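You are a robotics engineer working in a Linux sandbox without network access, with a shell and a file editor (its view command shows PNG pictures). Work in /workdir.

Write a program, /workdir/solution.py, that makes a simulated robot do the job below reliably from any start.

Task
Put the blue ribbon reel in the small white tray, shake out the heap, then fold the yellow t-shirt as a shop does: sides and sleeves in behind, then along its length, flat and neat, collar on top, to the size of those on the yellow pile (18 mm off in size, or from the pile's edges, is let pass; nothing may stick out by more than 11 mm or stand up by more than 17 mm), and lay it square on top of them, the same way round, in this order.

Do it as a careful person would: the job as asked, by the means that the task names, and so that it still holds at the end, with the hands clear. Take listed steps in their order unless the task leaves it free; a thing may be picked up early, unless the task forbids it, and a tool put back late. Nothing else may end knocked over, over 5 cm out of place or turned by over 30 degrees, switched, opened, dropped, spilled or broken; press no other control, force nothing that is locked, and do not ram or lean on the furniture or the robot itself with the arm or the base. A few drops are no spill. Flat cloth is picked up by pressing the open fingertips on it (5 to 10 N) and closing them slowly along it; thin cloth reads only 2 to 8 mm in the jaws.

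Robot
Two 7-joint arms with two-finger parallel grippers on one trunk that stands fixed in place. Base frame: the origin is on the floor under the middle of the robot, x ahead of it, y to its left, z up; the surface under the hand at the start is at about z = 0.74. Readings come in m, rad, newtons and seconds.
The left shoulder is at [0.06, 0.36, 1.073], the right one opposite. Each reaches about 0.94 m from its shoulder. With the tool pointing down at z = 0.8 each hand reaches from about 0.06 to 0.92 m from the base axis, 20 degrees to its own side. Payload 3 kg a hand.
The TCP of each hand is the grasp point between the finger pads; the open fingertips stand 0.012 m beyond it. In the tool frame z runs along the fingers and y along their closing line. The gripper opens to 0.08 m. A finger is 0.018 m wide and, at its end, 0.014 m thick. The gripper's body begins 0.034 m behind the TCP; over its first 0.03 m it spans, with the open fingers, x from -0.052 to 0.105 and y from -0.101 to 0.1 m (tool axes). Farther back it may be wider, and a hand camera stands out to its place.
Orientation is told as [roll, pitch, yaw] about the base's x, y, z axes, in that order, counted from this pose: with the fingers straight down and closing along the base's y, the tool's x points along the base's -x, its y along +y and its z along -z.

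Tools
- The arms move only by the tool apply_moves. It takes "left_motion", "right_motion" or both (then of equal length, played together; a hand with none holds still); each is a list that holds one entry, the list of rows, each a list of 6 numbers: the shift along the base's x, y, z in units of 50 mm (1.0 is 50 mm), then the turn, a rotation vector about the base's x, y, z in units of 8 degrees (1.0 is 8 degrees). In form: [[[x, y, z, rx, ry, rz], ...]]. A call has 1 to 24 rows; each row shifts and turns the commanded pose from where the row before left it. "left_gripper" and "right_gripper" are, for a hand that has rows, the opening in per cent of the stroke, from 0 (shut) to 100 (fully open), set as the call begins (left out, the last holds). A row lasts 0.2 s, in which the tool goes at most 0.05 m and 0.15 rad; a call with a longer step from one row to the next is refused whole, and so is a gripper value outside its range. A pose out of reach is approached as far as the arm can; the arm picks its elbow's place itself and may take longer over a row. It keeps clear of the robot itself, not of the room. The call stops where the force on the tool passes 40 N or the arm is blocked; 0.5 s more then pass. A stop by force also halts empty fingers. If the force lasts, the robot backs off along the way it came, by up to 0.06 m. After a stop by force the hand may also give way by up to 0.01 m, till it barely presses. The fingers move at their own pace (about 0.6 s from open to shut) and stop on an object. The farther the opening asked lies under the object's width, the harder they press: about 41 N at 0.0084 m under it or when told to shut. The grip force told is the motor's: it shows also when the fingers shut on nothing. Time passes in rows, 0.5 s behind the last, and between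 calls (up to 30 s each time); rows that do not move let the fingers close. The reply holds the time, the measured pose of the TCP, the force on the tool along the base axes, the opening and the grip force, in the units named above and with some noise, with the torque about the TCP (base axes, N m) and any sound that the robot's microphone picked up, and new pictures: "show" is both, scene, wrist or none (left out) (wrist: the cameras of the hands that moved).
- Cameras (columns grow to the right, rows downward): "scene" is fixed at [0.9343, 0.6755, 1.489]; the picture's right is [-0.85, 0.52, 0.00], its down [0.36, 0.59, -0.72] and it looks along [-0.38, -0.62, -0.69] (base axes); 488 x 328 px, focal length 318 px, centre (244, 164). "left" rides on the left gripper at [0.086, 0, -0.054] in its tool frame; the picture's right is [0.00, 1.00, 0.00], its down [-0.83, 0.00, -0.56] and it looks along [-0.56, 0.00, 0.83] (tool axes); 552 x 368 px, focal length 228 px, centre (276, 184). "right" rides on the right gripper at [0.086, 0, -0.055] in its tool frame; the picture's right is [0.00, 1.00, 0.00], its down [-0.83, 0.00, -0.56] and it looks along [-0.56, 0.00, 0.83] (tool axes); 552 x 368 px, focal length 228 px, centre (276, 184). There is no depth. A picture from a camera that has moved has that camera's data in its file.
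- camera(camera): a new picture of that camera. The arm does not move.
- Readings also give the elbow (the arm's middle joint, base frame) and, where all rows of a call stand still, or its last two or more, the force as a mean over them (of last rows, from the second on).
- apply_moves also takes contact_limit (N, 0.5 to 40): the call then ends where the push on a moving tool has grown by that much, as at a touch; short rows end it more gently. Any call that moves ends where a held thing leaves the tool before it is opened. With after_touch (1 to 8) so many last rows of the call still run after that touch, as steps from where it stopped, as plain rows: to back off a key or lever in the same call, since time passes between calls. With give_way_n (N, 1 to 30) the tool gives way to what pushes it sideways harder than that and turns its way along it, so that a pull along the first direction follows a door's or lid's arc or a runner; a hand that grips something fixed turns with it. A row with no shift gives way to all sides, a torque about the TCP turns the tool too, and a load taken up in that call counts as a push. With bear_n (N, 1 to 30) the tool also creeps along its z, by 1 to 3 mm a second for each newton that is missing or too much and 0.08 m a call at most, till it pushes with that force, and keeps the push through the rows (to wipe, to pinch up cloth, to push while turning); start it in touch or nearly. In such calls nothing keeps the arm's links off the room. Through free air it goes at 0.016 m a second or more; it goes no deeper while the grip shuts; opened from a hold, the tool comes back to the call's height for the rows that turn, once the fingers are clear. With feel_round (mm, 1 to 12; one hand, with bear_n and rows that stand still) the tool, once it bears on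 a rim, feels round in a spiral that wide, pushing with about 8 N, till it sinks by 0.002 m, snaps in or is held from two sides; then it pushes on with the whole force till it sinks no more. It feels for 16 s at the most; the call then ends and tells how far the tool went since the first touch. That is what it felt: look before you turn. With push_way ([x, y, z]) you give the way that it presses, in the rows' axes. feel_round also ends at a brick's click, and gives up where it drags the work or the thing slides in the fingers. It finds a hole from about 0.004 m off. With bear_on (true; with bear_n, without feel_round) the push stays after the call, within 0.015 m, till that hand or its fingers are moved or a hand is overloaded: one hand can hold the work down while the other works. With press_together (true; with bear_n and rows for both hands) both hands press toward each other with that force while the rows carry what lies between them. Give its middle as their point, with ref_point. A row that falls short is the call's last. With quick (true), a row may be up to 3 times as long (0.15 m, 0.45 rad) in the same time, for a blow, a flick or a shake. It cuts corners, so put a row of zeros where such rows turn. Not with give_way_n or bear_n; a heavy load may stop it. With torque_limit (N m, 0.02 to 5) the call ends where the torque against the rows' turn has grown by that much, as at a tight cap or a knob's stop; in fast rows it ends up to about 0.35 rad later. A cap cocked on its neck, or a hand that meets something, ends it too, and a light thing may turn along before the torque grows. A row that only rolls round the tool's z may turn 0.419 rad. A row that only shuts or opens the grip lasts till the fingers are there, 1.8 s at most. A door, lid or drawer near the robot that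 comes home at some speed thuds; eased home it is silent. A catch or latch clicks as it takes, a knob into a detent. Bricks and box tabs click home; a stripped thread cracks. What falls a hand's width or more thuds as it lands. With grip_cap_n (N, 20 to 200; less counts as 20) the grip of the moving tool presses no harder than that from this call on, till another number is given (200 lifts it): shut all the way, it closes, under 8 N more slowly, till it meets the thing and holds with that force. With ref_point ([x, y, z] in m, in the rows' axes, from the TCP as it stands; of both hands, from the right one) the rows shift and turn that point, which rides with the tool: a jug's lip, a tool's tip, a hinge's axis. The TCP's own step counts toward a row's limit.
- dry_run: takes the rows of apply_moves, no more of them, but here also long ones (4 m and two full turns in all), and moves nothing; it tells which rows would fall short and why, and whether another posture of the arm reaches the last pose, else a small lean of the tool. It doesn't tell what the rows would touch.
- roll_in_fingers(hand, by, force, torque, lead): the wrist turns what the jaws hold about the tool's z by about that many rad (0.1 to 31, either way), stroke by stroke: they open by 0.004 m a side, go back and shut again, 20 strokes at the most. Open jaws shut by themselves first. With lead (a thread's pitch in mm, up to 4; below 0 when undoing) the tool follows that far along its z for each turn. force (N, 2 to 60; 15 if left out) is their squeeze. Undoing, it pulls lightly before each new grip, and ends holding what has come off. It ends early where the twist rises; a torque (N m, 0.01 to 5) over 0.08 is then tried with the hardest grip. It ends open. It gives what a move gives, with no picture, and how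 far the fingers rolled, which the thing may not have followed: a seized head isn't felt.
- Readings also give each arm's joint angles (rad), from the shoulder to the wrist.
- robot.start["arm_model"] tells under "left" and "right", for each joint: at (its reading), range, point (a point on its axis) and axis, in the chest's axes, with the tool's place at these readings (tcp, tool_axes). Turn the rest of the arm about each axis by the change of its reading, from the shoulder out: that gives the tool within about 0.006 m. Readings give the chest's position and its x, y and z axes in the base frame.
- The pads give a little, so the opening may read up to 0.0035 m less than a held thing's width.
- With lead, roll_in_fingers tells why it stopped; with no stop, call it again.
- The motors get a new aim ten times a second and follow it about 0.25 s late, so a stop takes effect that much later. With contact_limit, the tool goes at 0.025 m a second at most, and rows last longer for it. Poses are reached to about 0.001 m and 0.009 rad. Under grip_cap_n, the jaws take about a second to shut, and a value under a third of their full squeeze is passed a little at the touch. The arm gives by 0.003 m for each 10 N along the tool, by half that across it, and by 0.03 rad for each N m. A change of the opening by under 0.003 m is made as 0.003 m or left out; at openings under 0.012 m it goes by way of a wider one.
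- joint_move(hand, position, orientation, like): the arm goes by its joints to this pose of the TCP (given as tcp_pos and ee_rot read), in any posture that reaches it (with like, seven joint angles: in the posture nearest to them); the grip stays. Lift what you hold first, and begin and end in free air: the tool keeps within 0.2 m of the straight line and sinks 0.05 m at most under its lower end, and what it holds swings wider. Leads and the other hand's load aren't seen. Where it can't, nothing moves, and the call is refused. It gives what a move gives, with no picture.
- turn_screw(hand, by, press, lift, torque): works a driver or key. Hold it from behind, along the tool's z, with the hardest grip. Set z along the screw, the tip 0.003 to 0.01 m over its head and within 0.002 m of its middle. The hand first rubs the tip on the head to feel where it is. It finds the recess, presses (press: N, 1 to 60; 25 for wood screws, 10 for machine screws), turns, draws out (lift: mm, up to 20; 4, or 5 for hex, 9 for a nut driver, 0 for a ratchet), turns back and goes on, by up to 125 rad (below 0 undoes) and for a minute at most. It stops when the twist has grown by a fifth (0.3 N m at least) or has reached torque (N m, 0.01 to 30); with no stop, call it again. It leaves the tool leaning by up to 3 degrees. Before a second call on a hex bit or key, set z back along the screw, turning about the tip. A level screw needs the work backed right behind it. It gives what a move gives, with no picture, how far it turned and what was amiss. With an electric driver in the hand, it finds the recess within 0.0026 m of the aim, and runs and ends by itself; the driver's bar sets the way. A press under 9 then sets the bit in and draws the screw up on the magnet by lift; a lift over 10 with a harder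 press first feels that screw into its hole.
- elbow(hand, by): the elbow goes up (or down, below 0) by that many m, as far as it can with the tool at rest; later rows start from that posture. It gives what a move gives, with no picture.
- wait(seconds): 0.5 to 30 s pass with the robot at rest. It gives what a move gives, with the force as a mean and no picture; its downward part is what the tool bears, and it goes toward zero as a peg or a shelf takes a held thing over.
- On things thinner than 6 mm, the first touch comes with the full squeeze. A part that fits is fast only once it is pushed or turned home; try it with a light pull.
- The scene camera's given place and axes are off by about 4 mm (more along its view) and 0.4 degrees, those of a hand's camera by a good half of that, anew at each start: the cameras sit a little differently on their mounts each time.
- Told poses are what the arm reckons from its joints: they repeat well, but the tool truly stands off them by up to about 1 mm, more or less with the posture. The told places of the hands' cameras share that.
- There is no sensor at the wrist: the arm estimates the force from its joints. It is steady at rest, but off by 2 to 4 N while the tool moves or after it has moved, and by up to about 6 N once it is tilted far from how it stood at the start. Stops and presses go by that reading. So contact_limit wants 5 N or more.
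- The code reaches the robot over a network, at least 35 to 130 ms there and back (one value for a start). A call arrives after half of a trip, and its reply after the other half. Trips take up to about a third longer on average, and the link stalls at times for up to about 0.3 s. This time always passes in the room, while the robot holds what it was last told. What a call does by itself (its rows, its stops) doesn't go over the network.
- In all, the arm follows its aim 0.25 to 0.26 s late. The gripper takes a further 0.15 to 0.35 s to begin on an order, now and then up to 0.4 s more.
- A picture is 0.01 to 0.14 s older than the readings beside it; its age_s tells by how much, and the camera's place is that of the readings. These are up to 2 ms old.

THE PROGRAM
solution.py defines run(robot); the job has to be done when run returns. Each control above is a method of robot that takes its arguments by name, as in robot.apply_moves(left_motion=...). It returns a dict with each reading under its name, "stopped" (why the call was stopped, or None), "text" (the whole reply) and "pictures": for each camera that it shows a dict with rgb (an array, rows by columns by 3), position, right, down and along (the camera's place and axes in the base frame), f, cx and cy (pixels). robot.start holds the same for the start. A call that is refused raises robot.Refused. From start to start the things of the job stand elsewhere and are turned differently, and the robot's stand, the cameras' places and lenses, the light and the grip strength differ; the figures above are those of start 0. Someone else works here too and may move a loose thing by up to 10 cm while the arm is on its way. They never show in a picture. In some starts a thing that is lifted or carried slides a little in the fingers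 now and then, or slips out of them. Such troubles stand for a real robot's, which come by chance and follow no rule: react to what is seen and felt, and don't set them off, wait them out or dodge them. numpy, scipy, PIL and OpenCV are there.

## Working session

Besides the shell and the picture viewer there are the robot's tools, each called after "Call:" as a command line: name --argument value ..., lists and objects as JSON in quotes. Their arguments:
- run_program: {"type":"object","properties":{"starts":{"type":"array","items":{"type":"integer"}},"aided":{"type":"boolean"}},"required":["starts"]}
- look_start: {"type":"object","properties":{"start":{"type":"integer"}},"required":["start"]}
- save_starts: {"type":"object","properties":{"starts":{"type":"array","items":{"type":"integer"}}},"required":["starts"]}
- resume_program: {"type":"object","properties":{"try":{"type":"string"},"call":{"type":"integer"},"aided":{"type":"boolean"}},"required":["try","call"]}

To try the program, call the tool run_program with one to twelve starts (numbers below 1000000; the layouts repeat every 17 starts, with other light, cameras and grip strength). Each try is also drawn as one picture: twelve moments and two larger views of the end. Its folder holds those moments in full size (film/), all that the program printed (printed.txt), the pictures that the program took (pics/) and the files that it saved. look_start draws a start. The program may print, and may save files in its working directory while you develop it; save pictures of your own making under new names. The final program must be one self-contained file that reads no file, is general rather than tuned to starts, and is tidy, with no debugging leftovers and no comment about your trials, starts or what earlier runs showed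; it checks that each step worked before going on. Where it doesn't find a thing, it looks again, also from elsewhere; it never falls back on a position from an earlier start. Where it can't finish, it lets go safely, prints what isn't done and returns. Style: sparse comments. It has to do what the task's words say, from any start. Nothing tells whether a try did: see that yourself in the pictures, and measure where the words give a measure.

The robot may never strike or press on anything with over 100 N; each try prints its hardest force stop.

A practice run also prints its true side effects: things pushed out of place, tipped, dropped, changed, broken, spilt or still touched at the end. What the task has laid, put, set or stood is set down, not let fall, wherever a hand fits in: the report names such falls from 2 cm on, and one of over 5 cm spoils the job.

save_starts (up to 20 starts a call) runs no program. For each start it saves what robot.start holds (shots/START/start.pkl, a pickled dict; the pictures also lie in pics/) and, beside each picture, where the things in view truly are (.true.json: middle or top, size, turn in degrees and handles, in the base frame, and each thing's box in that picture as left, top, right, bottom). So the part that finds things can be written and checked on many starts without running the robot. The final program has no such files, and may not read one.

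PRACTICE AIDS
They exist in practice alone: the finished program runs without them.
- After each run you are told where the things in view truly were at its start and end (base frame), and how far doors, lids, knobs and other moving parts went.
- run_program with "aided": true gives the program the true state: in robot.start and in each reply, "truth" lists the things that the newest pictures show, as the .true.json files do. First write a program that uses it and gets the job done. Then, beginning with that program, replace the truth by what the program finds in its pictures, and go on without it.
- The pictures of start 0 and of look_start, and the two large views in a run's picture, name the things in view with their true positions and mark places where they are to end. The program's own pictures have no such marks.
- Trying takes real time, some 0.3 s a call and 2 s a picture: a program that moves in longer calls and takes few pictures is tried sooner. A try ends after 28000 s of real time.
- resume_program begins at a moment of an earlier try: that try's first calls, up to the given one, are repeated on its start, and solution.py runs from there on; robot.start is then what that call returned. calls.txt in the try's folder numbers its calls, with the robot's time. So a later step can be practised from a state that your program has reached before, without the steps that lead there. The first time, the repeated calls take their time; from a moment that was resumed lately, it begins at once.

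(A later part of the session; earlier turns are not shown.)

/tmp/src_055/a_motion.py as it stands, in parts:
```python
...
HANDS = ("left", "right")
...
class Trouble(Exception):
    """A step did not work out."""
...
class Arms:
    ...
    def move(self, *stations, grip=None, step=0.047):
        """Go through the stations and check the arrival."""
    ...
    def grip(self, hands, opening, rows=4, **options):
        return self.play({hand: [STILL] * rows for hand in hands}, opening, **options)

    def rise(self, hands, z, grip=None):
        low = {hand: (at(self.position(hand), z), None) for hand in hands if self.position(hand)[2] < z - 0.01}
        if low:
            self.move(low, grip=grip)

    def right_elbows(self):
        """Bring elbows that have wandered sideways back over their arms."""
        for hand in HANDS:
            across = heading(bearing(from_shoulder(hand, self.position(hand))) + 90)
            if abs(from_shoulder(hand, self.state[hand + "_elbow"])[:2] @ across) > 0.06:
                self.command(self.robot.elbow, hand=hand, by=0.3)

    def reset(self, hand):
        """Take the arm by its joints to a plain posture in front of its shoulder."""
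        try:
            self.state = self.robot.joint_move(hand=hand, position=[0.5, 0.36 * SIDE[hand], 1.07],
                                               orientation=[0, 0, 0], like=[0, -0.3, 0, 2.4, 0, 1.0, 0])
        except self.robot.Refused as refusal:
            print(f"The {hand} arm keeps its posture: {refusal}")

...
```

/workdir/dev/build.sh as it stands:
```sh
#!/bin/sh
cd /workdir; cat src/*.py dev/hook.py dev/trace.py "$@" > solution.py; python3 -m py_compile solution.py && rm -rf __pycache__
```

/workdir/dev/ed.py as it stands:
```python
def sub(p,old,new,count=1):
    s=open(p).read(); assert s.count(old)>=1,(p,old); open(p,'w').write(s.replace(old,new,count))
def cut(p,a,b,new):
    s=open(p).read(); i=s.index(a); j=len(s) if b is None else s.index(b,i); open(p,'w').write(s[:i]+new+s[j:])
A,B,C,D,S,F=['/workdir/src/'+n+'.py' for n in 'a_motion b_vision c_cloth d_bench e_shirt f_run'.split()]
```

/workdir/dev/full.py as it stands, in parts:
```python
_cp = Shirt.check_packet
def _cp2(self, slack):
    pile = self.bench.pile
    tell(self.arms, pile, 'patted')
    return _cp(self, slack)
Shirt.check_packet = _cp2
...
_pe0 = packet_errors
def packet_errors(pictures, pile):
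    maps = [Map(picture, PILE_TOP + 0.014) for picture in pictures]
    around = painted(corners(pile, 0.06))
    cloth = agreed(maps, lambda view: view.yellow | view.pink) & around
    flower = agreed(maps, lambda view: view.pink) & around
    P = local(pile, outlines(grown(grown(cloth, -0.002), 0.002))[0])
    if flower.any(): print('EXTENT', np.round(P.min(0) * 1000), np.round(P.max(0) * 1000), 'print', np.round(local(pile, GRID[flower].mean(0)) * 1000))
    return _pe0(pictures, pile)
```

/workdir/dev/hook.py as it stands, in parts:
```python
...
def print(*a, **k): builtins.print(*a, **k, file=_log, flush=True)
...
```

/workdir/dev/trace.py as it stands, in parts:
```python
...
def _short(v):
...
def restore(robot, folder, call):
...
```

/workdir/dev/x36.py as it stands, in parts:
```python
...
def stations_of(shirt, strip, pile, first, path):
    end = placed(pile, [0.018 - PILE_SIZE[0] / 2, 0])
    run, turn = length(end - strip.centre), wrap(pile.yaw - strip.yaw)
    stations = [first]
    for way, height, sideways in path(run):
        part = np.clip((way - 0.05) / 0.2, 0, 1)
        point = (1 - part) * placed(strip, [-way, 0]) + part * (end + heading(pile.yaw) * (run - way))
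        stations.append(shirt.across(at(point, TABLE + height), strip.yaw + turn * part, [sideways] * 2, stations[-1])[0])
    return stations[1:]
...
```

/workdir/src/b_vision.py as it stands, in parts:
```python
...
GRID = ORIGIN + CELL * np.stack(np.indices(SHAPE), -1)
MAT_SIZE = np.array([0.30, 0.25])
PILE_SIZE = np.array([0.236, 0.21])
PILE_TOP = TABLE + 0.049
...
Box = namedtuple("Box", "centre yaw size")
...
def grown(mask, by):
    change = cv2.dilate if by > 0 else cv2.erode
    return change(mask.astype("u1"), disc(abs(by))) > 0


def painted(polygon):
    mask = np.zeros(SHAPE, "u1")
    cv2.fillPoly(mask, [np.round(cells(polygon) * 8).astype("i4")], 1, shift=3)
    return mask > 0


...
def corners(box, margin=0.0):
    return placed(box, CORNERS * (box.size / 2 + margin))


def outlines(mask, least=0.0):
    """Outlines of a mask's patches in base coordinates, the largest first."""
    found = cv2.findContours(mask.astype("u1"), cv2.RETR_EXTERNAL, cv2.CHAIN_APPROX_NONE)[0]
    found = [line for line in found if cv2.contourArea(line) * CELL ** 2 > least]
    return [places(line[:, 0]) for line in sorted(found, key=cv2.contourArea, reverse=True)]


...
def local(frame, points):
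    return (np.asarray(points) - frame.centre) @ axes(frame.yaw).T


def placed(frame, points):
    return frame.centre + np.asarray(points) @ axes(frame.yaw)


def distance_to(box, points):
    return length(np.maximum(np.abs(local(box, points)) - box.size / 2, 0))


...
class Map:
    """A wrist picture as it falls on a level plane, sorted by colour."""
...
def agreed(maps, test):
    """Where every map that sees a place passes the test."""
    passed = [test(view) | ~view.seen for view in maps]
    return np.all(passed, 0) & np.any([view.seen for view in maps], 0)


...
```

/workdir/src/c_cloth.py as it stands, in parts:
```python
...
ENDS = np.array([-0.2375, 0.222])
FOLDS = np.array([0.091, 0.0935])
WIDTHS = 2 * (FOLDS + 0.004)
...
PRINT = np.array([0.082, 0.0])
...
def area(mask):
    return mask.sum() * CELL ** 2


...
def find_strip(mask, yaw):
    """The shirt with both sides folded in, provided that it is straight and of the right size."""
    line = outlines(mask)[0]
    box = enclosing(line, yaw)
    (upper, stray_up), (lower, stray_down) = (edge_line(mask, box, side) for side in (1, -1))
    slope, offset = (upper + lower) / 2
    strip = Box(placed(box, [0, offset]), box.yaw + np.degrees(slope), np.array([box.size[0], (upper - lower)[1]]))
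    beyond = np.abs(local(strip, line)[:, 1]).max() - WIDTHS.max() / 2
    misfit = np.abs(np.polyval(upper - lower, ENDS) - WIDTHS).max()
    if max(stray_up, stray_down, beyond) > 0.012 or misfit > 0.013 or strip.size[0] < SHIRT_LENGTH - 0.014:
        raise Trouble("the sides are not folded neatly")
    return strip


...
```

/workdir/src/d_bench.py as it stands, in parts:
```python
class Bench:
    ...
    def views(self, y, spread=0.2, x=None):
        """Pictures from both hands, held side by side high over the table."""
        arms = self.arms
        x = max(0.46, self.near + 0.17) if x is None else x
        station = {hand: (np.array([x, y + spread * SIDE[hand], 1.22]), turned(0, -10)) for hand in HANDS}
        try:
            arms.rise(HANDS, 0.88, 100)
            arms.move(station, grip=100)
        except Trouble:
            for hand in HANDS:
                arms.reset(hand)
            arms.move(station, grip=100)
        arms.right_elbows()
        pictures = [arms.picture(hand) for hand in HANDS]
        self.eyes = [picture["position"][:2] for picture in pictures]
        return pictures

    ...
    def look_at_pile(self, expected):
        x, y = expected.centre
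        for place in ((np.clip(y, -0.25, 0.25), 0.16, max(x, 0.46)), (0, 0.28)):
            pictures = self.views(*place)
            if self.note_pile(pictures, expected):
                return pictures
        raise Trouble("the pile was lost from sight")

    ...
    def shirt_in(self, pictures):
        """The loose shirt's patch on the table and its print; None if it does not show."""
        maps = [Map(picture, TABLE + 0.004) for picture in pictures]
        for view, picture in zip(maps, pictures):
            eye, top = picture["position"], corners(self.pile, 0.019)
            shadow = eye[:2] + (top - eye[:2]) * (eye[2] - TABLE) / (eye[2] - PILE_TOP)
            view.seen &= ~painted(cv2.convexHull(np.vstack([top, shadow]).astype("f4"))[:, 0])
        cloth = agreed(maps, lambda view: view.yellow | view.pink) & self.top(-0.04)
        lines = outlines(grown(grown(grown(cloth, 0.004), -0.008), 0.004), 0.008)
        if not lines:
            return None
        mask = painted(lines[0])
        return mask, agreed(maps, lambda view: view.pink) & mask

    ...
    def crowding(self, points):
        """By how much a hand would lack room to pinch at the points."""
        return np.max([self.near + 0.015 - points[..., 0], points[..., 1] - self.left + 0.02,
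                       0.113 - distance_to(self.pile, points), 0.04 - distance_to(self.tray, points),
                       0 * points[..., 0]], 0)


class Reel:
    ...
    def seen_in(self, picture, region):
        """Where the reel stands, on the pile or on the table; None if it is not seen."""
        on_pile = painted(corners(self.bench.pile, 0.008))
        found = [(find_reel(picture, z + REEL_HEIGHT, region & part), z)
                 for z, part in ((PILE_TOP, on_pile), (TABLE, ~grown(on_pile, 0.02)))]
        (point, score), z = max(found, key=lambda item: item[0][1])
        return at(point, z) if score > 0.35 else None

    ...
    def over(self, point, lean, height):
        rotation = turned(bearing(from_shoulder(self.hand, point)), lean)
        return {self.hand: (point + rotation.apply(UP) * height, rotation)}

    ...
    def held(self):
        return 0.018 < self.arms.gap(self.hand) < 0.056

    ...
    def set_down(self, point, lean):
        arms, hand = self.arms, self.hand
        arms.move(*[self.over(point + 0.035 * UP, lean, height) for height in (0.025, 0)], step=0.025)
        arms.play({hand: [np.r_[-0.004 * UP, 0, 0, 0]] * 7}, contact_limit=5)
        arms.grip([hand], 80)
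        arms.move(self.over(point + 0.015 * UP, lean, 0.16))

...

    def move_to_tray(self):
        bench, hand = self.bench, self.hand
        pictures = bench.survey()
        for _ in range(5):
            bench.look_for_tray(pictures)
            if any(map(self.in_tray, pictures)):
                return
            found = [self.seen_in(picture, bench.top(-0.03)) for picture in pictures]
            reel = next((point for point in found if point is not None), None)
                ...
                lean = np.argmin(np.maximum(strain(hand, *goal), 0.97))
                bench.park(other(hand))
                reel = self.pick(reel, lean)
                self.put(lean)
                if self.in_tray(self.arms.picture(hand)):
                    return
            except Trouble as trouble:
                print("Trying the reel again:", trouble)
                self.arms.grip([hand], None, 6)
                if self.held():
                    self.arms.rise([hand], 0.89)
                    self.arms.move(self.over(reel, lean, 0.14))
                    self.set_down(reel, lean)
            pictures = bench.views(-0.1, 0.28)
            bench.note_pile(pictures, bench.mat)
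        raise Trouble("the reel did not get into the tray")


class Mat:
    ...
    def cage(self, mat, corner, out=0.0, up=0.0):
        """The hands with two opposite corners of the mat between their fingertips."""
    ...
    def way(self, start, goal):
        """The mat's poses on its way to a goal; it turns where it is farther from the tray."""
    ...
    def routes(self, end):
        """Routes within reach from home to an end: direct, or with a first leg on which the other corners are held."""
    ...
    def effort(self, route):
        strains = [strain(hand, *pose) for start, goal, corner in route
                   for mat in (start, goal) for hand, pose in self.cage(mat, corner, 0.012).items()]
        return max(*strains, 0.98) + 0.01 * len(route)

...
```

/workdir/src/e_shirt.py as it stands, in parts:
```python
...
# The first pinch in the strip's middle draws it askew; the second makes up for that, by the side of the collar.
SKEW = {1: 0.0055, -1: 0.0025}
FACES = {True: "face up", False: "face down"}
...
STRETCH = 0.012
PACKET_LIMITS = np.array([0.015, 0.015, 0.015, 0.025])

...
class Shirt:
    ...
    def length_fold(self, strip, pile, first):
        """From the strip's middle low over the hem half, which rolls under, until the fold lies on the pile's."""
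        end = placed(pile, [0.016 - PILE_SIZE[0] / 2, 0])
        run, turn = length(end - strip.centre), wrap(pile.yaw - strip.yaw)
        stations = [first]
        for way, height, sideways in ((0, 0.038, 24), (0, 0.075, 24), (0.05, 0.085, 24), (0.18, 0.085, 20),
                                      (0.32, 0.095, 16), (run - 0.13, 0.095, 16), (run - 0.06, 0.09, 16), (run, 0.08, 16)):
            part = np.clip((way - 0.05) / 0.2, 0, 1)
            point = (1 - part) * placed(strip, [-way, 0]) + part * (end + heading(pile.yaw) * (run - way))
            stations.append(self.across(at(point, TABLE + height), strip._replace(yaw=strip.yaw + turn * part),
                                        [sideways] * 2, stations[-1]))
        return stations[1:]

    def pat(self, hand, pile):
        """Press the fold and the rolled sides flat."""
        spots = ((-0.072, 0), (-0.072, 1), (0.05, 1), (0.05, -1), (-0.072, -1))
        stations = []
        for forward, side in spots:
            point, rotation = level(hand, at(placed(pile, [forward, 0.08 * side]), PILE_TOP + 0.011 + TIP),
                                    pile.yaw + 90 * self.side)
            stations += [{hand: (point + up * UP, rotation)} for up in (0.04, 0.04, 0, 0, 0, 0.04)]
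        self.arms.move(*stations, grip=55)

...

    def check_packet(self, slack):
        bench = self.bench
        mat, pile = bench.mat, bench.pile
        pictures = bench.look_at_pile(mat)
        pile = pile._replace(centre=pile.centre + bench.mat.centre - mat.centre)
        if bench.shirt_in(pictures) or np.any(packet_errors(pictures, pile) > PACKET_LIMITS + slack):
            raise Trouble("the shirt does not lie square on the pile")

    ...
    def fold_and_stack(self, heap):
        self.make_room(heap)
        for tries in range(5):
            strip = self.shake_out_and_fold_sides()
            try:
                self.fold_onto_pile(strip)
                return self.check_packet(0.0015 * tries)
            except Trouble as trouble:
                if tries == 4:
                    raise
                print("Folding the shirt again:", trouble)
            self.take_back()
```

```bash
cd /workdir; python3 - <<'E'
exec(open('/workdir/dev/ed.py').read())
import re
sub(B,"PILE_SIZE = np.array([0.236, 0.21])","PILE_SIZE = np.array([0.24, 0.212])")
sub(C,"FOLDS = np.array([0.091, 0.0935])","FOLDS = np.array([0.093, 0.095])")
sub(C,"misfit > 0.013","misfit > 0.014")
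sub(D,"corners(self.pile, 0.019)","corners(self.pile, 0.018)")
sub(D,"0.113 - distance_to(self.pile, points)","0.112 - distance_to(self.pile, points)")
sub(D,"painted(corners(self.bench.pile, 0.008))","painted(corners(self.bench.pile, 0.007))")
sub(S,"placed(pile, [0.016 - PILE_SIZE[0] / 2, 0])","placed(pile, [0.018 - PILE_SIZE[0] / 2, 0])")
sub(S,"0.08 * side","0.081 * side")
sub(S,"SKEW = {1: 0.0055, -1: 0.0025}","SKEW = {1: 0.0035, -1: 0.0}")
sub(S,"PACKET_LIMITS = np.array([0.015, 0.015, 0.015, 0.025])","PACKET_LIMITS = np.array([0.014, 0.017, 0.015, 0.027, 0.025])")
cut(C,"def packet_errors",None,'''def packet_errors(pictures, pile, strip):
    """By how much the folded shirt overhangs the pile, is longer, is wider, is wider than the strip was
    (as when its halves lie askew), and has its print out of place."""
    maps = [Map(picture, PILE_TOP + 0.014) for picture in pictures]
    around = painted(corners(pile, 0.06))
    cloth = agreed(maps, lambda view: view.yellow | view.pink) & around
    flower = agreed(maps, lambda view: view.pink) & around
    if area(flower) < 0.002:
        raise Trouble("the shirt does not lie face up on the pile")
    points = local(pile, outlines(grown(grown(cloth, -0.002), 0.002))[0])
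    size = np.ptp(points, axis=0)
    return np.r_[(np.abs(points) - PILE_SIZE / 2).max(), size - PILE_SIZE, size[1] - strip.size[1],
                 np.abs(local(pile, GRID[flower].mean(0)) - PRINT + [PILE_SIZE[0] / 2, 0]).max()]
''')
sub(S,"def check_packet(self, slack):","def check_packet(self, strip, slack):")
sub(S,"packet_errors(pictures, pile) >","packet_errors(pictures, pile, strip) >")
sub(S,"self.check_packet(0.0015 * tries)","self.check_packet(strip, 0.0015 * tries)")
sub(D,"""        except Trouble:
            for hand in HANDS:
                arms.reset(hand)""","""        except Trouble:
            arms.right_elbows()
            with suppress(Trouble):
                arms.rise(HANDS, 0.88, 100)
            for hand in HANDS:
                arms.reset(hand)""")
sub(D,"""                self.arms.grip([hand], None, 6)
                if self.held():
                    self.arms.rise([hand], 0.89)
                    self.arms.move(self.over(reel, lean, 0.14))
                    self.set_down(reel, lean)
""","""                self.arms.grip([hand], None, 6)
                if self.held():
                    self.put_back(reel, lean)
""")
sub(D,"""    def move_to_tray(self):""","""    def put_back(self, point, lean):
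        with suppress(Trouble):
            self.arms.rise([self.hand], 0.89)
            self.arms.move(self.over(point, lean, 0.14))
            self.set_down(point, lean)

    def move_to_tray(self):""")
for p in (A,D,S):
    s=open(p).read(); open(p,'w').write(s.replace('right_elbows','raise_elbows'))
# dev helpers
sub('/workdir/dev/full.py',"def _cp2(self, slack):","def _cp2(self, *a):"); sub('/workdir/dev/full.py',"_cp(self, slack)","_cp(self, *a)")
sub('/workdir/dev/full.py',"def packet_errors(pictures, pile):","def packet_errors(pictures, pile, strip):"); sub('/workdir/dev/full.py',"_pe0(pictures, pile)","_pe0(pictures, pile, strip)")
E
cat > dev/x57.py <<'E'
def run(robot):
    try:
        arms, bench, mat, shirt = restore(robot, '056_start105', 42)
        arms.near = bench.near
        bench.look_at_pile(Box(np.array([0.44, 0.193]), -32.6, MAT_SIZE))
    except Exception: print(traceback.format_exc())
E
sh dev/build.sh dev/x57.py
```

```text
(no output)
```

Call:
resume_program --try "056_start105" --call 42 --aided true

```text
start 105: the program ran to its end; ended at 97 s after 8 calls; force stops 0; side effects: tee board was pushed out of place; picture: runs/057_start105/film.png
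truly, at the start (base frame, m): blue ribbon reel middle [0.402, -0.228, 0.8], turned -72.0 degrees; small white tray top [0.639, -0.71, 0.744], turned -63.0 degrees; yellow t-shirt middle [0.707, 0.171, 0.775], its own corners (two of the hem, then the upper outer ends) [[0.768, 0.194, 0.741], [0.715, 0.148, 0.741], [0.603, 0.185, 0.742], [0.684, 0.211, 0.741]], the middle of its top edge [0.692, 0.193, 0.817], 17% lying open; folded yellow t-shirt middle [0.465, -0.207, 0.779], turned -71.0 degrees; folded yellow t-shirt middle [0.472, -0.199, 0.758], turned -73.0 degrees; grey pile mat middle [0.468, -0.206, 0.744], turned -72.0 degrees
truly, at the end (base frame, m): blue ribbon reel middle [0.639, -0.71, 0.755], turned -124.0 degrees; small white tray top [0.639, -0.71, 0.744], turned -63.0 degrees; yellow t-shirt middle [0.47, -0.533, 0.776], its own corners (two of the hem, then the upper outer ends) [[0.439, -0.474, 0.741], [0.504, -0.496, 0.742], [0.427, -0.516, 0.806], [0.475, -0.561, 0.741]], the middle of its top edge [0.554, -0.531, 0.75], 15% lying open
```

```bash
cd /workdir; grep -v ^TRUE runs/057_start105/log.txt | cut -c1-300
```

```text
  #43 t=83.6 wait {'seconds': 0.5}
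> look_at_pile Box([0.44, 0.193],-32.6,[0.3, 0.25]) real 147
  #44 t=85.0 left_gr=100.0 right_g=100.0 l [0.5, 0.341, 0.765] [1, -6, -113] F[0.9, 1.8, 0.0] g0.0800 r [0.38, -0.02, 0.797] [0, -6, 66] F[0.1, -0.2, 0.7] g0.0800  left hand out of reach, approached as far as the arm can: row 1 (row 1: joint 5, 6 at its end (1 is at the shoulder); short by 0.032 m a
  #45 t=86.0 left_gr=100.0 right_g=100.0 l [0.5, 0.341, 0.773] [1, -6, -113] F[0.6, 1.1, 0.5] g0.0800 r [0.38, -0.021, 0.824] [0, -6, 66] F[-0.3, -0.3, 0.4] g0.0800  left hand out of reach, approached as far as the arm can: row 1 (row 1: joint 5, 6 at its end (1 is at the shoulder); short by 0.03 m 
  #46 t=90.5 joint_move {'hand': 'left', 'position': [0.5, 0.36, 1.07], 'orientation': [0, 0, 0], 'like': [0, -0.3, 0, 2.4, 0, 1.0, 0]} ght_elbow: [0.137, -0.2174, 1.356] / chest position: [-0.0001, 0.0, 1.073] / chest axes: [[1.0, 0.0001, -0.0001], [-0.0001, 1.0, 0.0], [0.0001, 0.0, 1.0]]
  #47 t=93.4 joint_move {'hand': 'right', 'position': [0.5, -0.36, 1.07], 'orientation': [0, 0, 0], 'like': [0, -0.3, 0, 2.4, 0, 1.0, 0]} ht_elbow: [0.0369, -0.3599, 1.399] / chest position: [-0.0001, 0.0, 1.073] / chest axes: [[1.0, -0.0001, -0.0001], [0.0001, 1.0, 0.0], [0.0001, 0.0, 1.0]]
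  #48 t=96.7 left_gr=100.0 right_g=100.0 l [0.461, 0.353, 1.22] [0, 10, 0] F[0.6, 0.4, -0.4] g0.0800 r [0.46, 0.033, 1.22] [0, 10, 0] F[-0.5, 0.3, 0.9] g0.0800  
= pile True Box([0.436, 0.156],-67.5,[0.3, 0.25]) Box([0.434, 0.158],-67.5,[0.24, 0.212]) near/left 0.25 0.278
```

```bash
cd /workdir; cat > dev/x58.py <<'E'
def run(robot):
    try:
        arms, bench, mat, shirt = restore(robot, '056_start105', 38)
        arms.near = bench.near
        J = lambda: print('J', *[np.round(arms.state[h + '_joint angles'], 2).tolist() for h in HANDS], *[np.round(arms.state[h + '_elbow'], 2).tolist() for h in HANDS])
        print([[(round(j['range'][0],2), round(j['range'][1],2)) for j in robot.start['arm_model']['left']['joints']]] if 'arm_model' in robot.start and 'joints' in robot.start['arm_model']['left'] else list(robot.start))
        for r in mat.routes(mat.aside): print('route', mat.effort(r), [(_short(a), _short(b), c) for a, b, c in r])
        corner = mat.corner; way = mat.way(bench.mat, mat.aside); J()
        arms.move(*[mat.cage(way[0], corner, *off) for off in ((0.04, 0.2), (0.012, 0.07), (0.012, 0.025))], grip=35); J()
        arms.move(*[mat.cage(way[0], corner, 0.012, up) for up in (0.013, 0.006, 0.002, 0.001)]); J()
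        arms.move(mat.cage(way[0], corner, 0.006))
        for i in range(0, len(way), 2):
            arms.move(*[mat.cage(m, corner) for m in way[i:i + 2]], step=0.022); J()
    except Exception: print(traceback.format_exc()); J()
E
sh dev/build.sh dev/x58.py; python3 - <<'E'
import pickle
s=pickle.load(open('/workdir/shots/105/start.pkl','rb')); m=s['arm_model']['left']; print(type(m), m if not isinstance(m,dict) else {k:(v if k!='joints' else [j['range'] for j in v]) for k,v in m.items()})
E
```

```text
<class 'dict'> {'at': [0.50981, -0.06266, 0.09617, 2.2506, 0.00733, 0.95312, 0.60179], 'range': [[-2.86234, 2.86234], [-1.72788, 1.72788], [-2.86234, 2.86234], [0.10472, 3.03687], [-2.86234, 2.86234], [-0.57596, 3.12414], [-3.64774, 2.07694]], 'point': [[0.06, 0.36, 0.0], [0.06, 0.36, 0.0], [0.0427, 0.3696, 0.3154], [0.1104, 0.3227, 0.3205], [0.4076, 0.118, 0.1655], [0.4076, 0.118, 0.1655], [0.4801, 0.0682, 0.0585]], 'axis': [[0.0, 0.0, -1.0], [0.488, 0.8728, 0.0], [0.0546, -0.0305, -0.998], [0.5694, 0.822, 0.006], [-0.6722, 0.4614, 0.579], [0.5659, 0.8245, 0.0], [-0.0001, 0.0001, 1.0]], 'slides': [False, False, False, False, False, False, False], 'tcp': [0.4802, 0.0682, -0.0415], 'tool_axes': [[-1.0, -0.0003, -0.0001], [-0.0003, 1.0, -0.0001], [0.0001, -0.0001, -1.0]]}
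```

Call:
resume_program --try "056_start105" --call 38 --aided true

```text
start 105: the program ran to its end; ended at 85 s after 11 calls; force stops 0; side effects: tee board was pushed out of place; tee board is still touched; class tee is still touched; picture: runs/058_start105/film.png
truly, at the start (base frame, m): blue ribbon reel middle [0.402, -0.228, 0.8], turned -72.0 degrees; small white tray top [0.639, -0.71, 0.744], turned -63.0 degrees; yellow t-shirt middle [0.707, 0.171, 0.775], its own corners (two of the hem, then the upper outer ends) [[0.768, 0.194, 0.741], [0.715, 0.148, 0.741], [0.603, 0.185, 0.742], [0.684, 0.211, 0.741]], the middle of its top edge [0.692, 0.193, 0.817], 17% lying open; folded yellow t-shirt middle [0.465, -0.207, 0.779], turned -71.0 degrees; folded yellow t-shirt middle [0.472, -0.199, 0.758], turned -73.0 degrees; grey pile mat middle [0.468, -0.206, 0.744], turned -72.0 degrees
truly, at the end (base frame, m): blue ribbon reel middle [0.668, -0.739, 0.755], turned -113.0 degrees; small white tray top [0.669, -0.74, 0.744], turned -52.0 degrees; yellow t-shirt middle [0.59, -0.67, 0.769], its own corners (two of the hem, then the upper outer ends) [[0.542, -0.664, 0.741], [0.576, -0.62, 0.742], [0.634, -0.663, 0.802], [0.554, -0.712, 0.751]], the middle of its top edge [0.62, -0.617, 0.741], 16% lying open; small white tray middle [0.669, -0.74, 0.75], turned -52.0 degrees; folded yellow t-shirt middle [0.423, -0.496, 0.758], turned -7.0 degrees; grey pile mat middle [0.42, -0.499, 0.744], turned -6.0 degrees; folded yellow t-shirt middle [0.419, -0.502, 0.779], turned -6.0 degrees
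```

```bash
cd /workdir; grep -v ^TRUE runs/058_start105/log.txt | cut -c1-300 | sed '/^Traceback/,/^[A-Za-z]*Trouble/d'
```

```text
  #39 t=67.6 wait {'seconds': 0.5}
['stopped', 'text', 'time', 'left_tcp_pos', 'left_ee_rot', 'left_ft_force', 'left_torque', 'left_finger_gap', 'left_finger_force', 'left_joint angles', 'left_elbow', 'right_tcp_pos', 'right_ee_rot', 'right_ft_force', 'right_torque', 'right_finger_gap', 'right_finger_force', 'right_joint angles', 'ri
route 0.992659437320426 [('Box([0.469, -0.207],17.8,[0.3, 0.25])', 'Box([0.419, -0.502],83.0,[0.3, 0.25])', array([1, 1]))]
route 1.0 [('Box([0.469, -0.207],17.8,[0.3, 0.25])', 'Box([0.469, -0.317],17.8,[0.3, 0.25])', array([-1,  1])), ('Box([0.469, -0.317],17.8,[0.3, 0.25])', 'Box([0.419, -0.502],83.0,[0.3, 0.25])', array([1, 1]))]
route 1.0 [('Box([0.469, -0.207],17.8,[0.3, 0.25])', 'Box([0.449, -0.317],15.0,[0.3, 0.25])', array([-1,  1])), ('Box([0.449, -0.317],15.0,[0.3, 0.25])', 'Box([0.419, -0.502],83.0,[0.3, 0.25])', array([1, 1]))]
J [0.34, -0.34, -0.08, 2.02, 0.02, 1.63, 0.27] [0.25, -0.35, -0.0, 2.02, 0.04, 1.63, 0.24] [0.04, 0.38, 1.4] [0.03, -0.37, 1.4]
  #40 t=72.7 left_gr=35.0 right_g=35.0 l [0.578, -0.035, 0.781] [0, -6, -117] F[-0.3, -0.7, 1.5] g0.0275 r [0.36, -0.382, 0.781] [3, -5, 63] F[0.6, -0.1, 1.1] g0.0281  
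J [0.59, 0.73, 0.05, 1.8, 0.13, 0.59, -1.53] [0.6, 0.2, -0.46, 2.87, 1.12, 0.21, -2.05] [0.28, 0.21, 1.25] [0.19, -0.31, 1.37]
  #41 t=74.1  l [0.577, -0.033, 0.756] [0, -6, -117] F[1.2, 0.6, 0.4] g0.0275 r [0.359, -0.38, 0.756] [0, -6, 63] F[-0.2, -0.4, 1.3] g0.0281  
J [0.59, 0.78, 0.05, 1.78, 0.12, 0.56, -1.52] [0.5, 0.33, -0.31, 2.77, 1.64, 0.18, -2.52] [0.29, 0.2, 1.24] [0.23, -0.3, 1.35]
  #42 t=74.8  l [0.575, -0.039, 0.756] [0, -6, -117] F[1.8, 2.2, 1.0] g0.0275 r [0.362, -0.375, 0.755] [0, -6, 63] F[0.7, -0.7, 1.3] g0.0281  
  #43 t=76.3  l [0.549, -0.05, 0.756] [0, -6, -111] F[4.0, 4.8, -0.9] g0.0281 r [0.379, -0.4, 0.756] [0, -6, 69] F[-0.8, -1.1, 0.1] g0.0281  
J [0.65, 0.75, 0.04, 1.85, 0.15, 0.51, -1.38] [0.46, 0.35, -0.36, 2.74, 1.47, 0.22, -2.54] [0.28, 0.19, 1.25] [0.23, -0.3, 1.34]
  #44 t=77.7  l [0.496, -0.072, 0.755] [0, -6, -98] F[5.3, 4.0, -0.7] g0.0281 r [0.41, -0.447, 0.755] [0, -6, 82] F[-1.9, -0.6, 1.3] g0.0284  
J [0.77, 0.7, 0.0, 1.97, 0.2, 0.41, -1.11] [0.39, 0.4, -0.45, 2.66, 1.19, 0.3, -2.63] [0.25, 0.17, 1.26] [0.25, -0.32, 1.33]
  #45 t=79.1  l [0.444, -0.102, 0.755] [0, -6, -85] F[4.5, 4.5, 1.3] g0.0281 r [0.445, -0.489, 0.756] [0, -6, 95] F[-2.4, 0.2, 2.5] g0.0284  
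J [0.94, 0.67, -0.05, 2.03, 0.25, 0.36, -0.81] [0.35, 0.47, -0.53, 2.54, 1.03, 0.39, -2.79] [0.22, 0.15, 1.27] [0.27, -0.33, 1.32]
  #46 t=80.5  l [0.389, -0.143, 0.756] [0, -6, -72] F[1.5, 5.7, 1.9] g0.0278 r [0.478, -0.52, 0.756] [0, -6, 109] F[-2.0, -1.3, 1.3] g0.0284  
J [1.15, 0.68, -0.14, 2.04, 0.33, 0.34, -0.5] [0.28, 0.53, -0.54, 2.42, 0.89, 0.46, -2.94] [0.18, 0.13, 1.27] [0.28, -0.34, 1.31]
  #47 t=81.8  l [0.338, -0.193, 0.756] [0, -6, -58] F[-0.3, 7.8, 3.9] g0.0281 r [0.509, -0.539, 0.756] [0, -6, 121] F[-1.0, -0.7, 1.7] g0.0284  
J [1.35, 0.72, -0.22, 1.97, 0.35, 0.38, -0.15] [0.23, 0.59, -0.53, 2.3, 0.77, 0.53, -3.07] [0.14, 0.1, 1.26] [0.3, -0.35, 1.3]
  #48 t=83.2  l [0.314, -0.262, 0.756] [0, -6, -53] F[-1.4, 5.6, 0.4] g0.0278 r [0.523, -0.586, 0.756] [0, -6, 128] F[1.1, -0.2, 0.8] g0.0284  
J [1.44, 0.84, -0.26, 1.75, 0.33, 0.5, 0.07] [0.13, 0.65, -0.54, 2.19, 0.72, 0.59, -3.2] [0.12, 0.08, 1.23] [0.31, -0.37, 1.28]
  #49 t=84.6  l [0.314, -0.339, 0.756] [0, -6, -52] F[-0.6, 7.7, -0.4] g0.0281 r [0.524, -0.665, 0.756] [0, -6, 128] F[2.9, -0.8, 1.6] g0.0284  
J [1.43, 1.03, -0.26, 1.37, 0.3, 0.68, 0.18] [-0.0, 0.73, -0.56, 2.04, 0.69, 0.67, -3.29] [0.12, 0.05, 1.17] [0.32, -0.4, 1.26]
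```

```bash
cd /workdir; sed -i 's/        arms.near = bench.near/        arms.near = bench.near; mat = Mat(bench, -1)/; /arm_model/d' dev/x58.py; sh dev/build.sh dev/x58.py
```

```text
(no output)
```

Call:
resume_program --try "056_start105" --call 38 --aided true

```text
start 105: the program ran to its end; ended at 89 s after 14 calls; force stops 0; side effects: tee board was pushed out of place; tee board is still touched; picture: runs/059_start105/film.png
truly, at the start (base frame, m): blue ribbon reel middle [0.402, -0.228, 0.8], turned -72.0 degrees; small white tray top [0.639, -0.71, 0.744], turned -63.0 degrees; yellow t-shirt middle [0.707, 0.171, 0.775], its own corners (two of the hem, then the upper outer ends) [[0.768, 0.194, 0.741], [0.715, 0.148, 0.741], [0.603, 0.185, 0.742], [0.684, 0.211, 0.741]], the middle of its top edge [0.692, 0.193, 0.817], 17% lying open; folded yellow t-shirt middle [0.465, -0.207, 0.779], turned -71.0 degrees; folded yellow t-shirt middle [0.472, -0.199, 0.758], turned -73.0 degrees; grey pile mat middle [0.468, -0.206, 0.744], turned -72.0 degrees
truly, at the end (base frame, m): blue ribbon reel middle [0.639, -0.71, 0.755], turned -124.0 degrees; small white tray top [0.639, -0.71, 0.744], turned -63.0 degrees; yellow t-shirt middle [0.47, -0.533, 0.776], its own corners (two of the hem, then the upper outer ends) [[0.439, -0.474, 0.741], [0.504, -0.496, 0.742], [0.427, -0.516, 0.806], [0.475, -0.561, 0.741]], the middle of its top edge [0.554, -0.531, 0.75], 15% lying open; folded yellow t-shirt middle [0.443, 0.162, 0.758], turned -162.0 degrees; folded yellow t-shirt middle [0.436, 0.169, 0.779], turned -161.0 degrees; grey pile mat middle [0.437, 0.167, 0.744], turned -161.0 degrees
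```

```bash
cd /workdir; grep -v ^TRUE runs/059_start105/log.txt | cut -c1-300 | sed '/^Traceback/,/^[A-Za-z]*Trouble/d'
```

```text
  #39 t=67.6 wait {'seconds': 0.5}
route 0.99 [('Box([0.469, -0.207],17.8,[0.3, 0.25])', 'Box([0.44, 0.193],-83.0,[0.3, 0.25])', array([-1,  1]))]
route 1.002659437320426 [('Box([0.469, -0.207],17.8,[0.3, 0.25])', 'Box([0.469, -0.097],17.8,[0.3, 0.25])', array([1, 1])), ('Box([0.469, -0.097],17.8,[0.3, 0.25])', 'Box([0.44, 0.193],-83.0,[0.3, 0.25])', array([-1,  1]))]
route 1.021409575346004 [('Box([0.469, -0.207],17.8,[0.3, 0.25])', 'Box([0.469, -0.097],-15.0,[0.3, 0.25])', array([1, 1])), ('Box([0.469, -0.097],-15.0,[0.3, 0.25])', 'Box([0.44, 0.193],-83.0,[0.3, 0.25])', array([-1,  1]))]
J [0.34, -0.34, -0.08, 2.02, 0.02, 1.63, 0.27] [0.25, -0.35, -0.0, 2.02, 0.04, 1.63, 0.24] [0.03, 0.38, 1.4] [0.03, -0.37, 1.4]
  #40 t=73.2 left_gr=35.0 right_g=35.0 l [0.278, -0.131, 0.781] [0, -6, -27] F[0.4, 1.2, 0.2] g0.0275 r [0.659, -0.285, 0.781] [0, -6, 153] F[-0.7, -0.3, -0.5] g0.0281  
J [0.83, 0.52, 0.27, 2.26, -0.6, 0.34, 1.15] [0.17, 0.65, -0.05, 1.92, 0.14, 0.66, -2.66] [0.2, 0.18, 1.31] [0.32, -0.32, 1.27]
  #41 t=74.6  l [0.279, -0.129, 0.757] [0, -6, -27] F[2.3, 0.2, 0.6] g0.0275 r [0.658, -0.284, 0.757] [0, -6, 153] F[0.2, -0.3, 1.5] g0.0281  
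J [0.87, 0.58, 0.22, 2.24, -0.64, 0.3, 1.18] [0.16, 0.7, -0.04, 1.91, 0.15, 0.62, -2.66] [0.2, 0.17, 1.29] [0.32, -0.32, 1.26]
  #42 t=75.5  l [0.285, -0.133, 0.755] [0, -6, -27] F[-0.4, 2.2, 0.0] g0.0275 r [0.652, -0.282, 0.755] [0, -6, 153] F[0.0, -1.1, 1.4] g0.0281  
  #43 t=76.6  l [0.288, -0.095, 0.756] [-1, -6, -27] F[-1.1, -1.4, 2.2] g0.0278 r [0.648, -0.241, 0.757] [0, -6, 153] F[1.6, -4.8, 2.4] g0.0284  
J [0.83, 0.54, 0.2, 2.33, -0.66, 0.23, 1.16] [0.24, 0.7, -0.04, 1.92, 0.15, 0.61, -2.6] [0.2, 0.18, 1.3] [0.32, -0.3, 1.26]
  #44 t=78.0  l [0.288, -0.015, 0.756] [0, -6, -28] F[-5.2, -1.3, 3.4] g0.0281 r [0.649, -0.16, 0.756] [0, -6, 153] F[5.1, -4.6, 1.1] g0.0284  
J [0.84, 0.44, 0.07, 2.54, -0.78, 0.1, 1.18] [0.33, 0.74, -0.01, 1.83, 0.14, 0.64, -2.46] [0.2, 0.2, 1.32] [0.32, -0.27, 1.25]
  #45 t=79.4  l [0.298, 0.062, 0.756] [0, -6, -34] F[-4.8, 0.9, 3.6] g0.0278 r [0.637, -0.123, 0.756] [0, -6, 145] F[7.3, -4.6, 3.8] g0.0281  
J [0.87, 0.39, -0.16, 2.68, -0.99, -0.06, 1.14] [0.41, 0.74, -0.03, 1.84, 0.19, 0.62, -2.31] [0.2, 0.22, 1.33] [0.31, -0.25, 1.25]
  #46 t=80.8  l [0.32, 0.132, 0.754] [0, -6, -47] F[-3.1, 0.4, 0.4] g0.0281 r [0.605, -0.128, 0.756] [0, -6, 133] F[4.0, -4.4, 1.7] g0.0284  
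J [0.9, 0.41, -0.41, 2.72, -1.23, -0.19, 0.94] [0.44, 0.68, -0.05, 1.98, 0.26, 0.53, -2.14] [0.21, 0.23, 1.33] [0.3, -0.25, 1.27]
  #47 t=82.3  l [0.351, 0.192, 0.755] [0, -6, -61] F[-2.3, 0.6, -0.5] g0.0278 r [0.568, -0.126, 0.755] [0, -6, 119] F[5.3, -2.6, 0.9] g0.0287  
J [0.76, 0.47, -0.52, 2.66, -1.53, -0.3, 0.78] [0.5, 0.61, -0.06, 2.12, 0.34, 0.44, -1.94] [0.24, 0.25, 1.32] [0.28, -0.25, 1.28]
  #48 t=83.8  l [0.386, 0.245, 0.756] [0, -6, -74] F[-2.8, 2.1, 0.3] g0.0281 r [0.524, -0.116, 0.756] [0, -6, 106] F[5.1, -4.6, 0.8] g0.0287  
J [0.61, 0.54, -0.54, 2.51, -1.86, -0.38, 0.72] [0.57, 0.55, -0.06, 2.26, 0.43, 0.34, -1.73] [0.27, 0.27, 1.31] [0.26, -0.24, 1.3]
  #49 t=85.4  l [0.427, 0.288, 0.756] [0, -6, -88] F[-3.9, 2.4, 1.0] g0.0281 r [0.477, -0.094, 0.755] [0, -6, 92] F[3.9, -3.0, 0.5] g0.0287  
J [0.52, 0.63, -0.57, 2.34, -2.04, -0.49, 0.61] [0.7, 0.51, -0.08, 2.37, 0.56, 0.24, -1.52] [0.29, 0.28, 1.29] [0.24, -0.22, 1.31]
  #50 t=86.7  l [0.468, 0.321, 0.757] [0, -6, -101] F[-2.5, 3.7, 0.0] g0.0278 r [0.427, -0.063, 0.755] [0, -6, 79] F[0.2, -3.8, 2.9] g0.0284  
J [0.38, 0.71, -0.5, 2.12, -2.29, -0.58, 0.59] [0.85, 0.48, -0.08, 2.45, 0.66, 0.16, -1.25] [0.32, 0.3, 1.26] [0.21, -0.2, 1.32]
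  #51 t=88.1  l [0.506, 0.343, 0.754] [1, -6, -114] F[-0.3, 2.6, 1.9] g0.0278 r [0.38, -0.022, 0.756] [0, -5, 65] F[1.0, -4.7, -1.5] g0.0287  
J [0.02, 0.75, -0.09, 1.87, -2.85, -0.57, 0.85] [1.09, 0.48, -0.16, 2.47, 0.71, 0.14, -0.9] [0.34, 0.36, 1.25] [0.17, -0.17, 1.32]
  #52 t=88.9  l [0.506, 0.343, 0.753] [1, -6, -114] F[0.9, 5.5, -0.9] g0.0281 r [0.367, -0.009, 0.755] [0, -6, 62] F[-0.5, -5.4, 0.6] g0.0290  left hand out of reach, approached as far as the arm can: row 1 (row 1: joint 5, 6 at its end (1 is at the shoulder); short by 0.013 m and 0.07 rad)
```

```bash
cd /workdir; python3 - <<'E'
exec(open('/workdir/dev/ed.py').read())
sub(D,"""            arms.raise_elbows()
            with suppress(Trouble):
                arms.rise(HANDS, 0.88, 100)
            for hand in HANDS:
                arms.reset(hand)""","""            for hand in HANDS:
                with suppress(Trouble):
                    arms.rise([hand], 0.88, 100)
                arms.reset(hand)""")
E
cat src/*.py > solution.py; python3 - <<'E'
import ast,re,collections
s=open('/workdir/solution.py').read(); t=ast.parse(s)
words=collections.Counter(re.findall(r'[A-Za-z_]\w*',s))
for n in ast.walk(t):
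    if isinstance(n,(ast.FunctionDef,ast.ClassDef)) and words[n.name]<2: print('unused def',n.name)
    if isinstance(n,ast.FunctionDef):
        names=collections.Counter(x.id for x in ast.walk(n) if isinstance(x,ast.Name) and isinstance(x.ctx,ast.Load))
        for a in n.args.args:
            if a.arg!='self' and not names[a.arg]: print('unused arg',n.name,a.arg)
        for x in ast.walk(n):
            if isinstance(x,ast.Name) and isinstance(x.ctx,ast.Store) and not names[x.id] and x.id!='_': print('unused var',n.name,x.id)
for n in t.body:
    if isinstance(n,ast.Assign) and words[n.targets[0].id]<2: print('unused const',n.targets[0].id)
for i,l in enumerate(s.split('\n'),1):
    if len(l)>120: print(i,len(l),l.strip()[:150])
print(len(s.split('\n')))
print([l.strip() for l in s.split('\n') if '#' in l])
E
```

```text
110 130 return np.min([cdist(one, two) - radius - second_radius for (one, radius), (two, second_radius) in product(first, second)], 0)
1044 130 OPENING_HOLDS = (("corner", "corner", -1, 0.46, 20, 0.0), ("cuff", "corner", 1, 0.44, 0, 0.6), ("cuff", "cuff", -1, 0.38, 0, 0.7))
1133 121 + np.abs(twists) / 35 + leans / 100 + 0.3 * np.maximum(np.abs(yaws + 40 * SIDE[hand]) - 158, 0))
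1137 123 awkward = cost[best] + abs(angle) / 500 + 0.3 * max(abs(angle) - 108, 0) + 50 * max(0.23 - length(left - right), 0)
1377 123 (0.32, 0.095, 16), (run - 0.13, 0.095, 16), (run - 0.06, 0.09, 16), (run, 0.08, 16)):
1494
["# The lower front edge of the shelf over the table: how far behind the table's near edge, and how high.", '# Half the outline of the flat shirt: from its middle towards the collar, and sideways.', '# The side folds at hem and shoulder, a little narrower than the pile since they spread in the last fold.', '# Places to hold it by: where they lie on the outline, and which way is outwards there.', "# Nearer to the robot's middle, the arms cannot draw the shirt all the way onto the pile.", '# Pairs of marks to hang the shirt by (the second on the same or the other side), how far it then hangs down,', '# at what slant it is laid so that the next hold is within reach, and how much less neatly it lies afterwards.', "# The first pinch in the strip's middle draws it askew; the second makes up for that, by the side of the collar.", '# Only a shirt that last hung by its side has a hem smooth enough for folding.']
```

```bash
cd /workdir; grep -l "Trying the reel again" runs/*/log.txt | while read f; do echo "== $f"; n=$(grep -n "Trying the reel again" $f | head -1 | cut -d: -f1); sed -n "$((n-4)),$((n+12))p" $f | grep -v "^TRUE\|^= pile" | cut -c1-170 | grep "#\|seen_in\|Trying\|> p" | sed 's/stopped in row \([0-9]*\).*/STOP row \1/'; done 2>/dev/null | head -150; ls runs | wc -l
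```

```text
== runs/033_start12/log.txt
  #9 t=16.7 right_g=100.0 r [0.543, 0.077, 0.935] [0, 0, 42] F[0.2, -2.6, -0.2] g0.0800  
= seen_in [0.544, 0.076, 0.789]
  #11 t=18.7 right_g=100.0 r [0.545, 0.074, 0.852] [0, 0, 42] F[0.9, -1.5, 0.1] g0.0800  
= seen_in None
Trying the reel again: the reel was lost from sight
  #13 t=19.7 right_g=100.0 r [0.544, 0.074, 0.88] [0, 0, 42] F[0.4, -0.5, -0.8] g0.0800  
  #14 t=23.7 left_gr=100.0 right_g=100.0 l [0.569, 0.18, 1.22] [0, 10, 0] F[0.1, 0.8, 1.2] g0.0800 r [0.571, -0.38, 1.22] [0, 10, 0] F[0.2, -0.1, 0.4] g0.0800  
= seen_in [0.616, 0.074, 0.789]
= seen_in [0.614, 0.076, 0.789]
  #17 t=27.0  l [0.44, 0.5, 1.08] [0, 0, 0] F[2.0, 0.1, 1.1] g0.0800  
> pick [0.616, 0.074, 0.789] 0 real 24
  #18 t=30.0 right_g=100.0 r [0.616, 0.074, 0.933] [0, 0, 38] F[1.4, -2.2, 2.0] g0.0800  
= seen_in [0.618, 0.074, 0.789]
  #20 t=31.2 right_g=100.0 r [0.618, 0.075, 0.855] [0, 0, 38] F[-0.1, -1.3, 1.1] g0.0800  
= seen_in [0.618, 0.076, 0.789]
== runs/040_start29/log.txt
  #9 t=17.0 right_g=100.0 r [0.545, 0.072, 0.934] [0, 0, 42] F[0.0, -1.2, 1.1] g0.0801  
= seen_in [0.542, 0.074, 0.789]
  #11 t=18.4 right_g=100.0 r [0.542, 0.075, 0.854] [0, 0, 42] F[3.0, 0.1, 2.9] g0.0801  
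= seen_in None
Trying the reel again: the reel was lost from sight
  #13 t=20.1 right_g=100.0 r [0.542, 0.074, 0.879] [0, 0, 42] F[1.5, -2.0, 3.0] g0.0801  
  #14 t=24.2 left_gr=100.0 right_g=100.0 l [0.575, 0.181, 1.22] [0, 10, 0] F[-1.0, -0.6, -2.5] g0.0801 r [0.576, -0.378, 1.22] [0, 10, 0] F[2.2, -0.9, 2.2] g0.0801  
= seen_in [0.64, 0.072, 0.789]
= seen_in [0.636, 0.07, 0.789]
  #17 t=28.1  l [0.441, 0.498, 1.081] [0, 0, 0] F[-0.9, -0.1, -2.2] g0.0801  
> pick [0.64, 0.072, 0.789] 0 real 24
  #18 t=31.9 right_g=100.0 r [0.64, 0.07, 0.936] [0, 0, 37] F[0.7, -1.0, 0.5] g0.0801  
= seen_in [0.638, 0.07, 0.789]
  #20 t=33.8 right_g=100.0 r [0.637, 0.07, 0.853] [0, 0, 37] F[1.0, 0.3, 2.2] g0.0801  
= seen_in [0.638, 0.072, 0.789]
== runs/055_start88/log.txt
  #10 t=10.8  r [0.406, -0.226, 0.803] [0, 0, 21] F[-0.3, 1.0, 0.5] g0.0799  
  #11 t=12.8 right_g=0.0 r [0.406, -0.226, 0.803] [0, 0, 21] F[-0.4, 0.9, 0.5] g0.0494  
> put 0 real 11
  #12 t=14.1  r [0.405, -0.226, 0.891] [0, 0, 21] F[-0.4, 0.2, 1.6] g0.0396 STOP row 2
Trying the reel again: a move was stopped: STOP row 2
  #13 t=14.9  r [0.406, -0.226, 0.93] [0, 0, 21] F[0.1, 0.4, 0.1] g0.0000  
  #14 t=16.7  r [0.406, -0.226, 0.824] [0, 0, 21] F[-1.0, 1.4, 2.0] g0.0000  
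  #15 t=17.7 contact=5 r [0.406, -0.227, 0.822] [0, 0, 21] F[-0.5, -0.7, 3.9] g0.0000 STOP row 3
  #16 t=20.1 right_g=80.0 r [0.406, -0.227, 0.823] [0, 0, 21] F[0.2, 0.8, 1.4] g0.0643  
  #17 t=21.5  r [0.406, -0.226, 0.963] [0, 0, 21] F[-0.2, 0.9, -0.6] g0.0643  
  #18 t=24.5 left_gr=100.0 right_g=100.0 l [0.459, 0.181, 1.221] [0, 10, 0] F[0.3, -2.2, 0.7] g0.0799 r [0.46, -0.379, 1.22] [0, 10, 0] F[0.1, 0.0, 1.7] g0.0799  
= seen_in [0.402, -0.226, 0.789]
= seen_in [0.404, -0.232, 0.789]
  #21 t=28.6  l [0.442, 0.499, 1.08] [0, 0, 0] F[0.2, -3.3, 0.0] g0.0799  
> pick [0.402, -0.226, 0.789] 0 real 24
== runs/055_start94/log.txt
  #10 t=12.6  r [0.392, 0.114, 0.805] [0, 0, 55] F[0.5, -0.5, 0.3] g0.0799  
  #11 t=14.6 right_g=0.0 r [0.392, 0.114, 0.805] [0, 0, 55] F[1.1, 0.1, -0.9] g0.0494  
> put 0 real 13
  #12 t=15.8  r [0.392, 0.114, 0.89] [0, 0, 55] F[0.2, -0.4, -0.3] g0.0394 STOP row 2
Trying the reel again: a move was stopped: STOP row 2
  #13 t=16.7  r [0.392, 0.114, 0.928] [0, 0, 55] F[1.3, 0.0, -1.2] g0.0000  
  #14 t=18.5  r [0.392, 0.114, 0.825] [0, 0, 55] F[0.4, -0.7, -0.2] g0.0000  
  #15 t=19.6 contact=5 r [0.392, 0.114, 0.823] [0, 0, 55] F[0.2, -0.8, 0.7] g0.0000 STOP row 2
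  #16 t=22.1 right_g=80.0 r [0.392, 0.114, 0.824] [0, 0, 55] F[0.8, -0.8, -1.1] g0.0638  
  #17 t=23.3  r [0.393, 0.114, 0.963] [0, 0, 54] F[1.1, -1.1, -1.6] g0.0638  
  #18 t=26.3 left_gr=100.0 right_g=100.0 l [0.46, 0.181, 1.22] [0, 10, 0] F[-0.5, 1.5, -0.5] g0.0799 r [0.459, -0.38, 1.22] [0, 10, 0] F[1.2, 0.3, -0.5] g0.0797  
= seen_in [0.396, 0.11, 0.789]
= seen_in [0.398, 0.114, 0.789]
  #21 t=29.8  l [0.44, 0.5, 1.08] [0, 0, 0] F[1.0, -1.9, 0.4] g0.0799  
> pick [0.396, 0.11, 0.789] 0 real 26
== runs/056_start115/log.txt
  #11 t=13.7 right_g=0.0 r [0.476, 0.208, 0.804] [0, 0, 54] F[0.1, 0.0, 0.2] g0.0493  
> put 0 real 13
  #12 t=14.9  r [0.476, 0.208, 0.89] [0, 0, 54] F[-1.1, 2.1, -1.0] g0.0493  
  #13 t=17.8  r [0.627, -0.3, 0.897] [0, 0, 6] F[0.1, -0.4, -0.7] g0.0050 STOP row 12
Trying the reel again: a move was stopped: STOP row 12
  #14 t=19.6  r [0.627, -0.3, 0.897] [0, 0, 6] F[-0.9, -0.8, -1.0] g0.0000  
  #15 t=22.5 left_gr=100.0 right_g=100.0 l [0.468, 0.18, 1.219] [0, 10, 0] F[-2.2, 0.7, -1.2] g0.0799 r [0.469, -0.38, 1.22] [0, 10, 0] F[-0.6, 0.9, 0.5] g0.0795  
= seen_in [0.612, -0.234, 0.74]
= seen_in [0.612, -0.238, 0.74]
  #18 t=26.6  l [0.44, 0.499, 1.08] [0, 0, 0] F[-0.9, 0.5, -2.1] g0.0799  
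> pick [0.612, -0.234, 0.74] 0 real 26
  #19 t=29.9 right_g=100.0 r [0.612, -0.235, 0.885] [0, 0, 13] F[-0.3, -1.2, -0.7] g0.0795  
= seen_in [0.612, -0.234, 0.74]
  #21 t=31.2 right_g=100.0 r [0.612, -0.233, 0.806] [0, 0, 13] F[0.4, -0.1, 1.6] g0.0795  
= seen_in [0.61, -0.234, 0.74]
== runs/056_start116/log.txt
  #11 t=12.5 right_g=0.0 r [0.478, 0.114, 0.803] [0, 0, 49] F[-1.5, 0.4, 0.5] g0.0492  
> put 0 real 13
  #12 t=13.4  r [0.478, 0.114, 0.89] [0, 0, 49] F[-1.5, 0.9, 0.2] g0.0492  
  #13 t=15.7  r [0.593, -0.252, 0.895] [0, 0, 12] F[-1.6, -0.8, -0.4] g0.0000 STOP row 9
Trying the reel again: a move was stopped: STOP row 9
  #14 t=17.5  r [0.593, -0.252, 0.895] [0, 0, 12] F[-1.1, -1.1, -0.3] g0.0000  
  #15 t=20.4 left_gr=100.0 right_g=100.0 l [0.468, 0.181, 1.22] [0, 10, 0] F[0.9, 1.6, -0.1] g0.0799 r [0.469, -0.379, 1.22] [0, 10, 0] F[-0.7, 1.5, -0.4] g0.0799  
= seen_in [0.564, -0.192, 0.74]
= seen_in [0.568, -0.192, 0.74]
  #18 t=23.5  l [0.439, 0.5, 1.08] [0, 0, 0] F[0.1, -0.6, -0.8] g0.0799  
> pick [0.564, -0.192, 0.74] 0 real 24
  #19 t=26.6 right_g=100.0 r [0.563, -0.192, 0.885] [0, 0, 18] F[-1.9, 0.0, 0.6] g0.0799  
= seen_in [0.57, -0.194, 0.74]
  #21 t=27.7 right_g=100.0 r [0.57, -0.194, 0.805] [0, 0, 18] F[-0.5, 0.2, 0.5] g0.0799  
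= seen_in [0.572, -0.192, 0.74]
135
```

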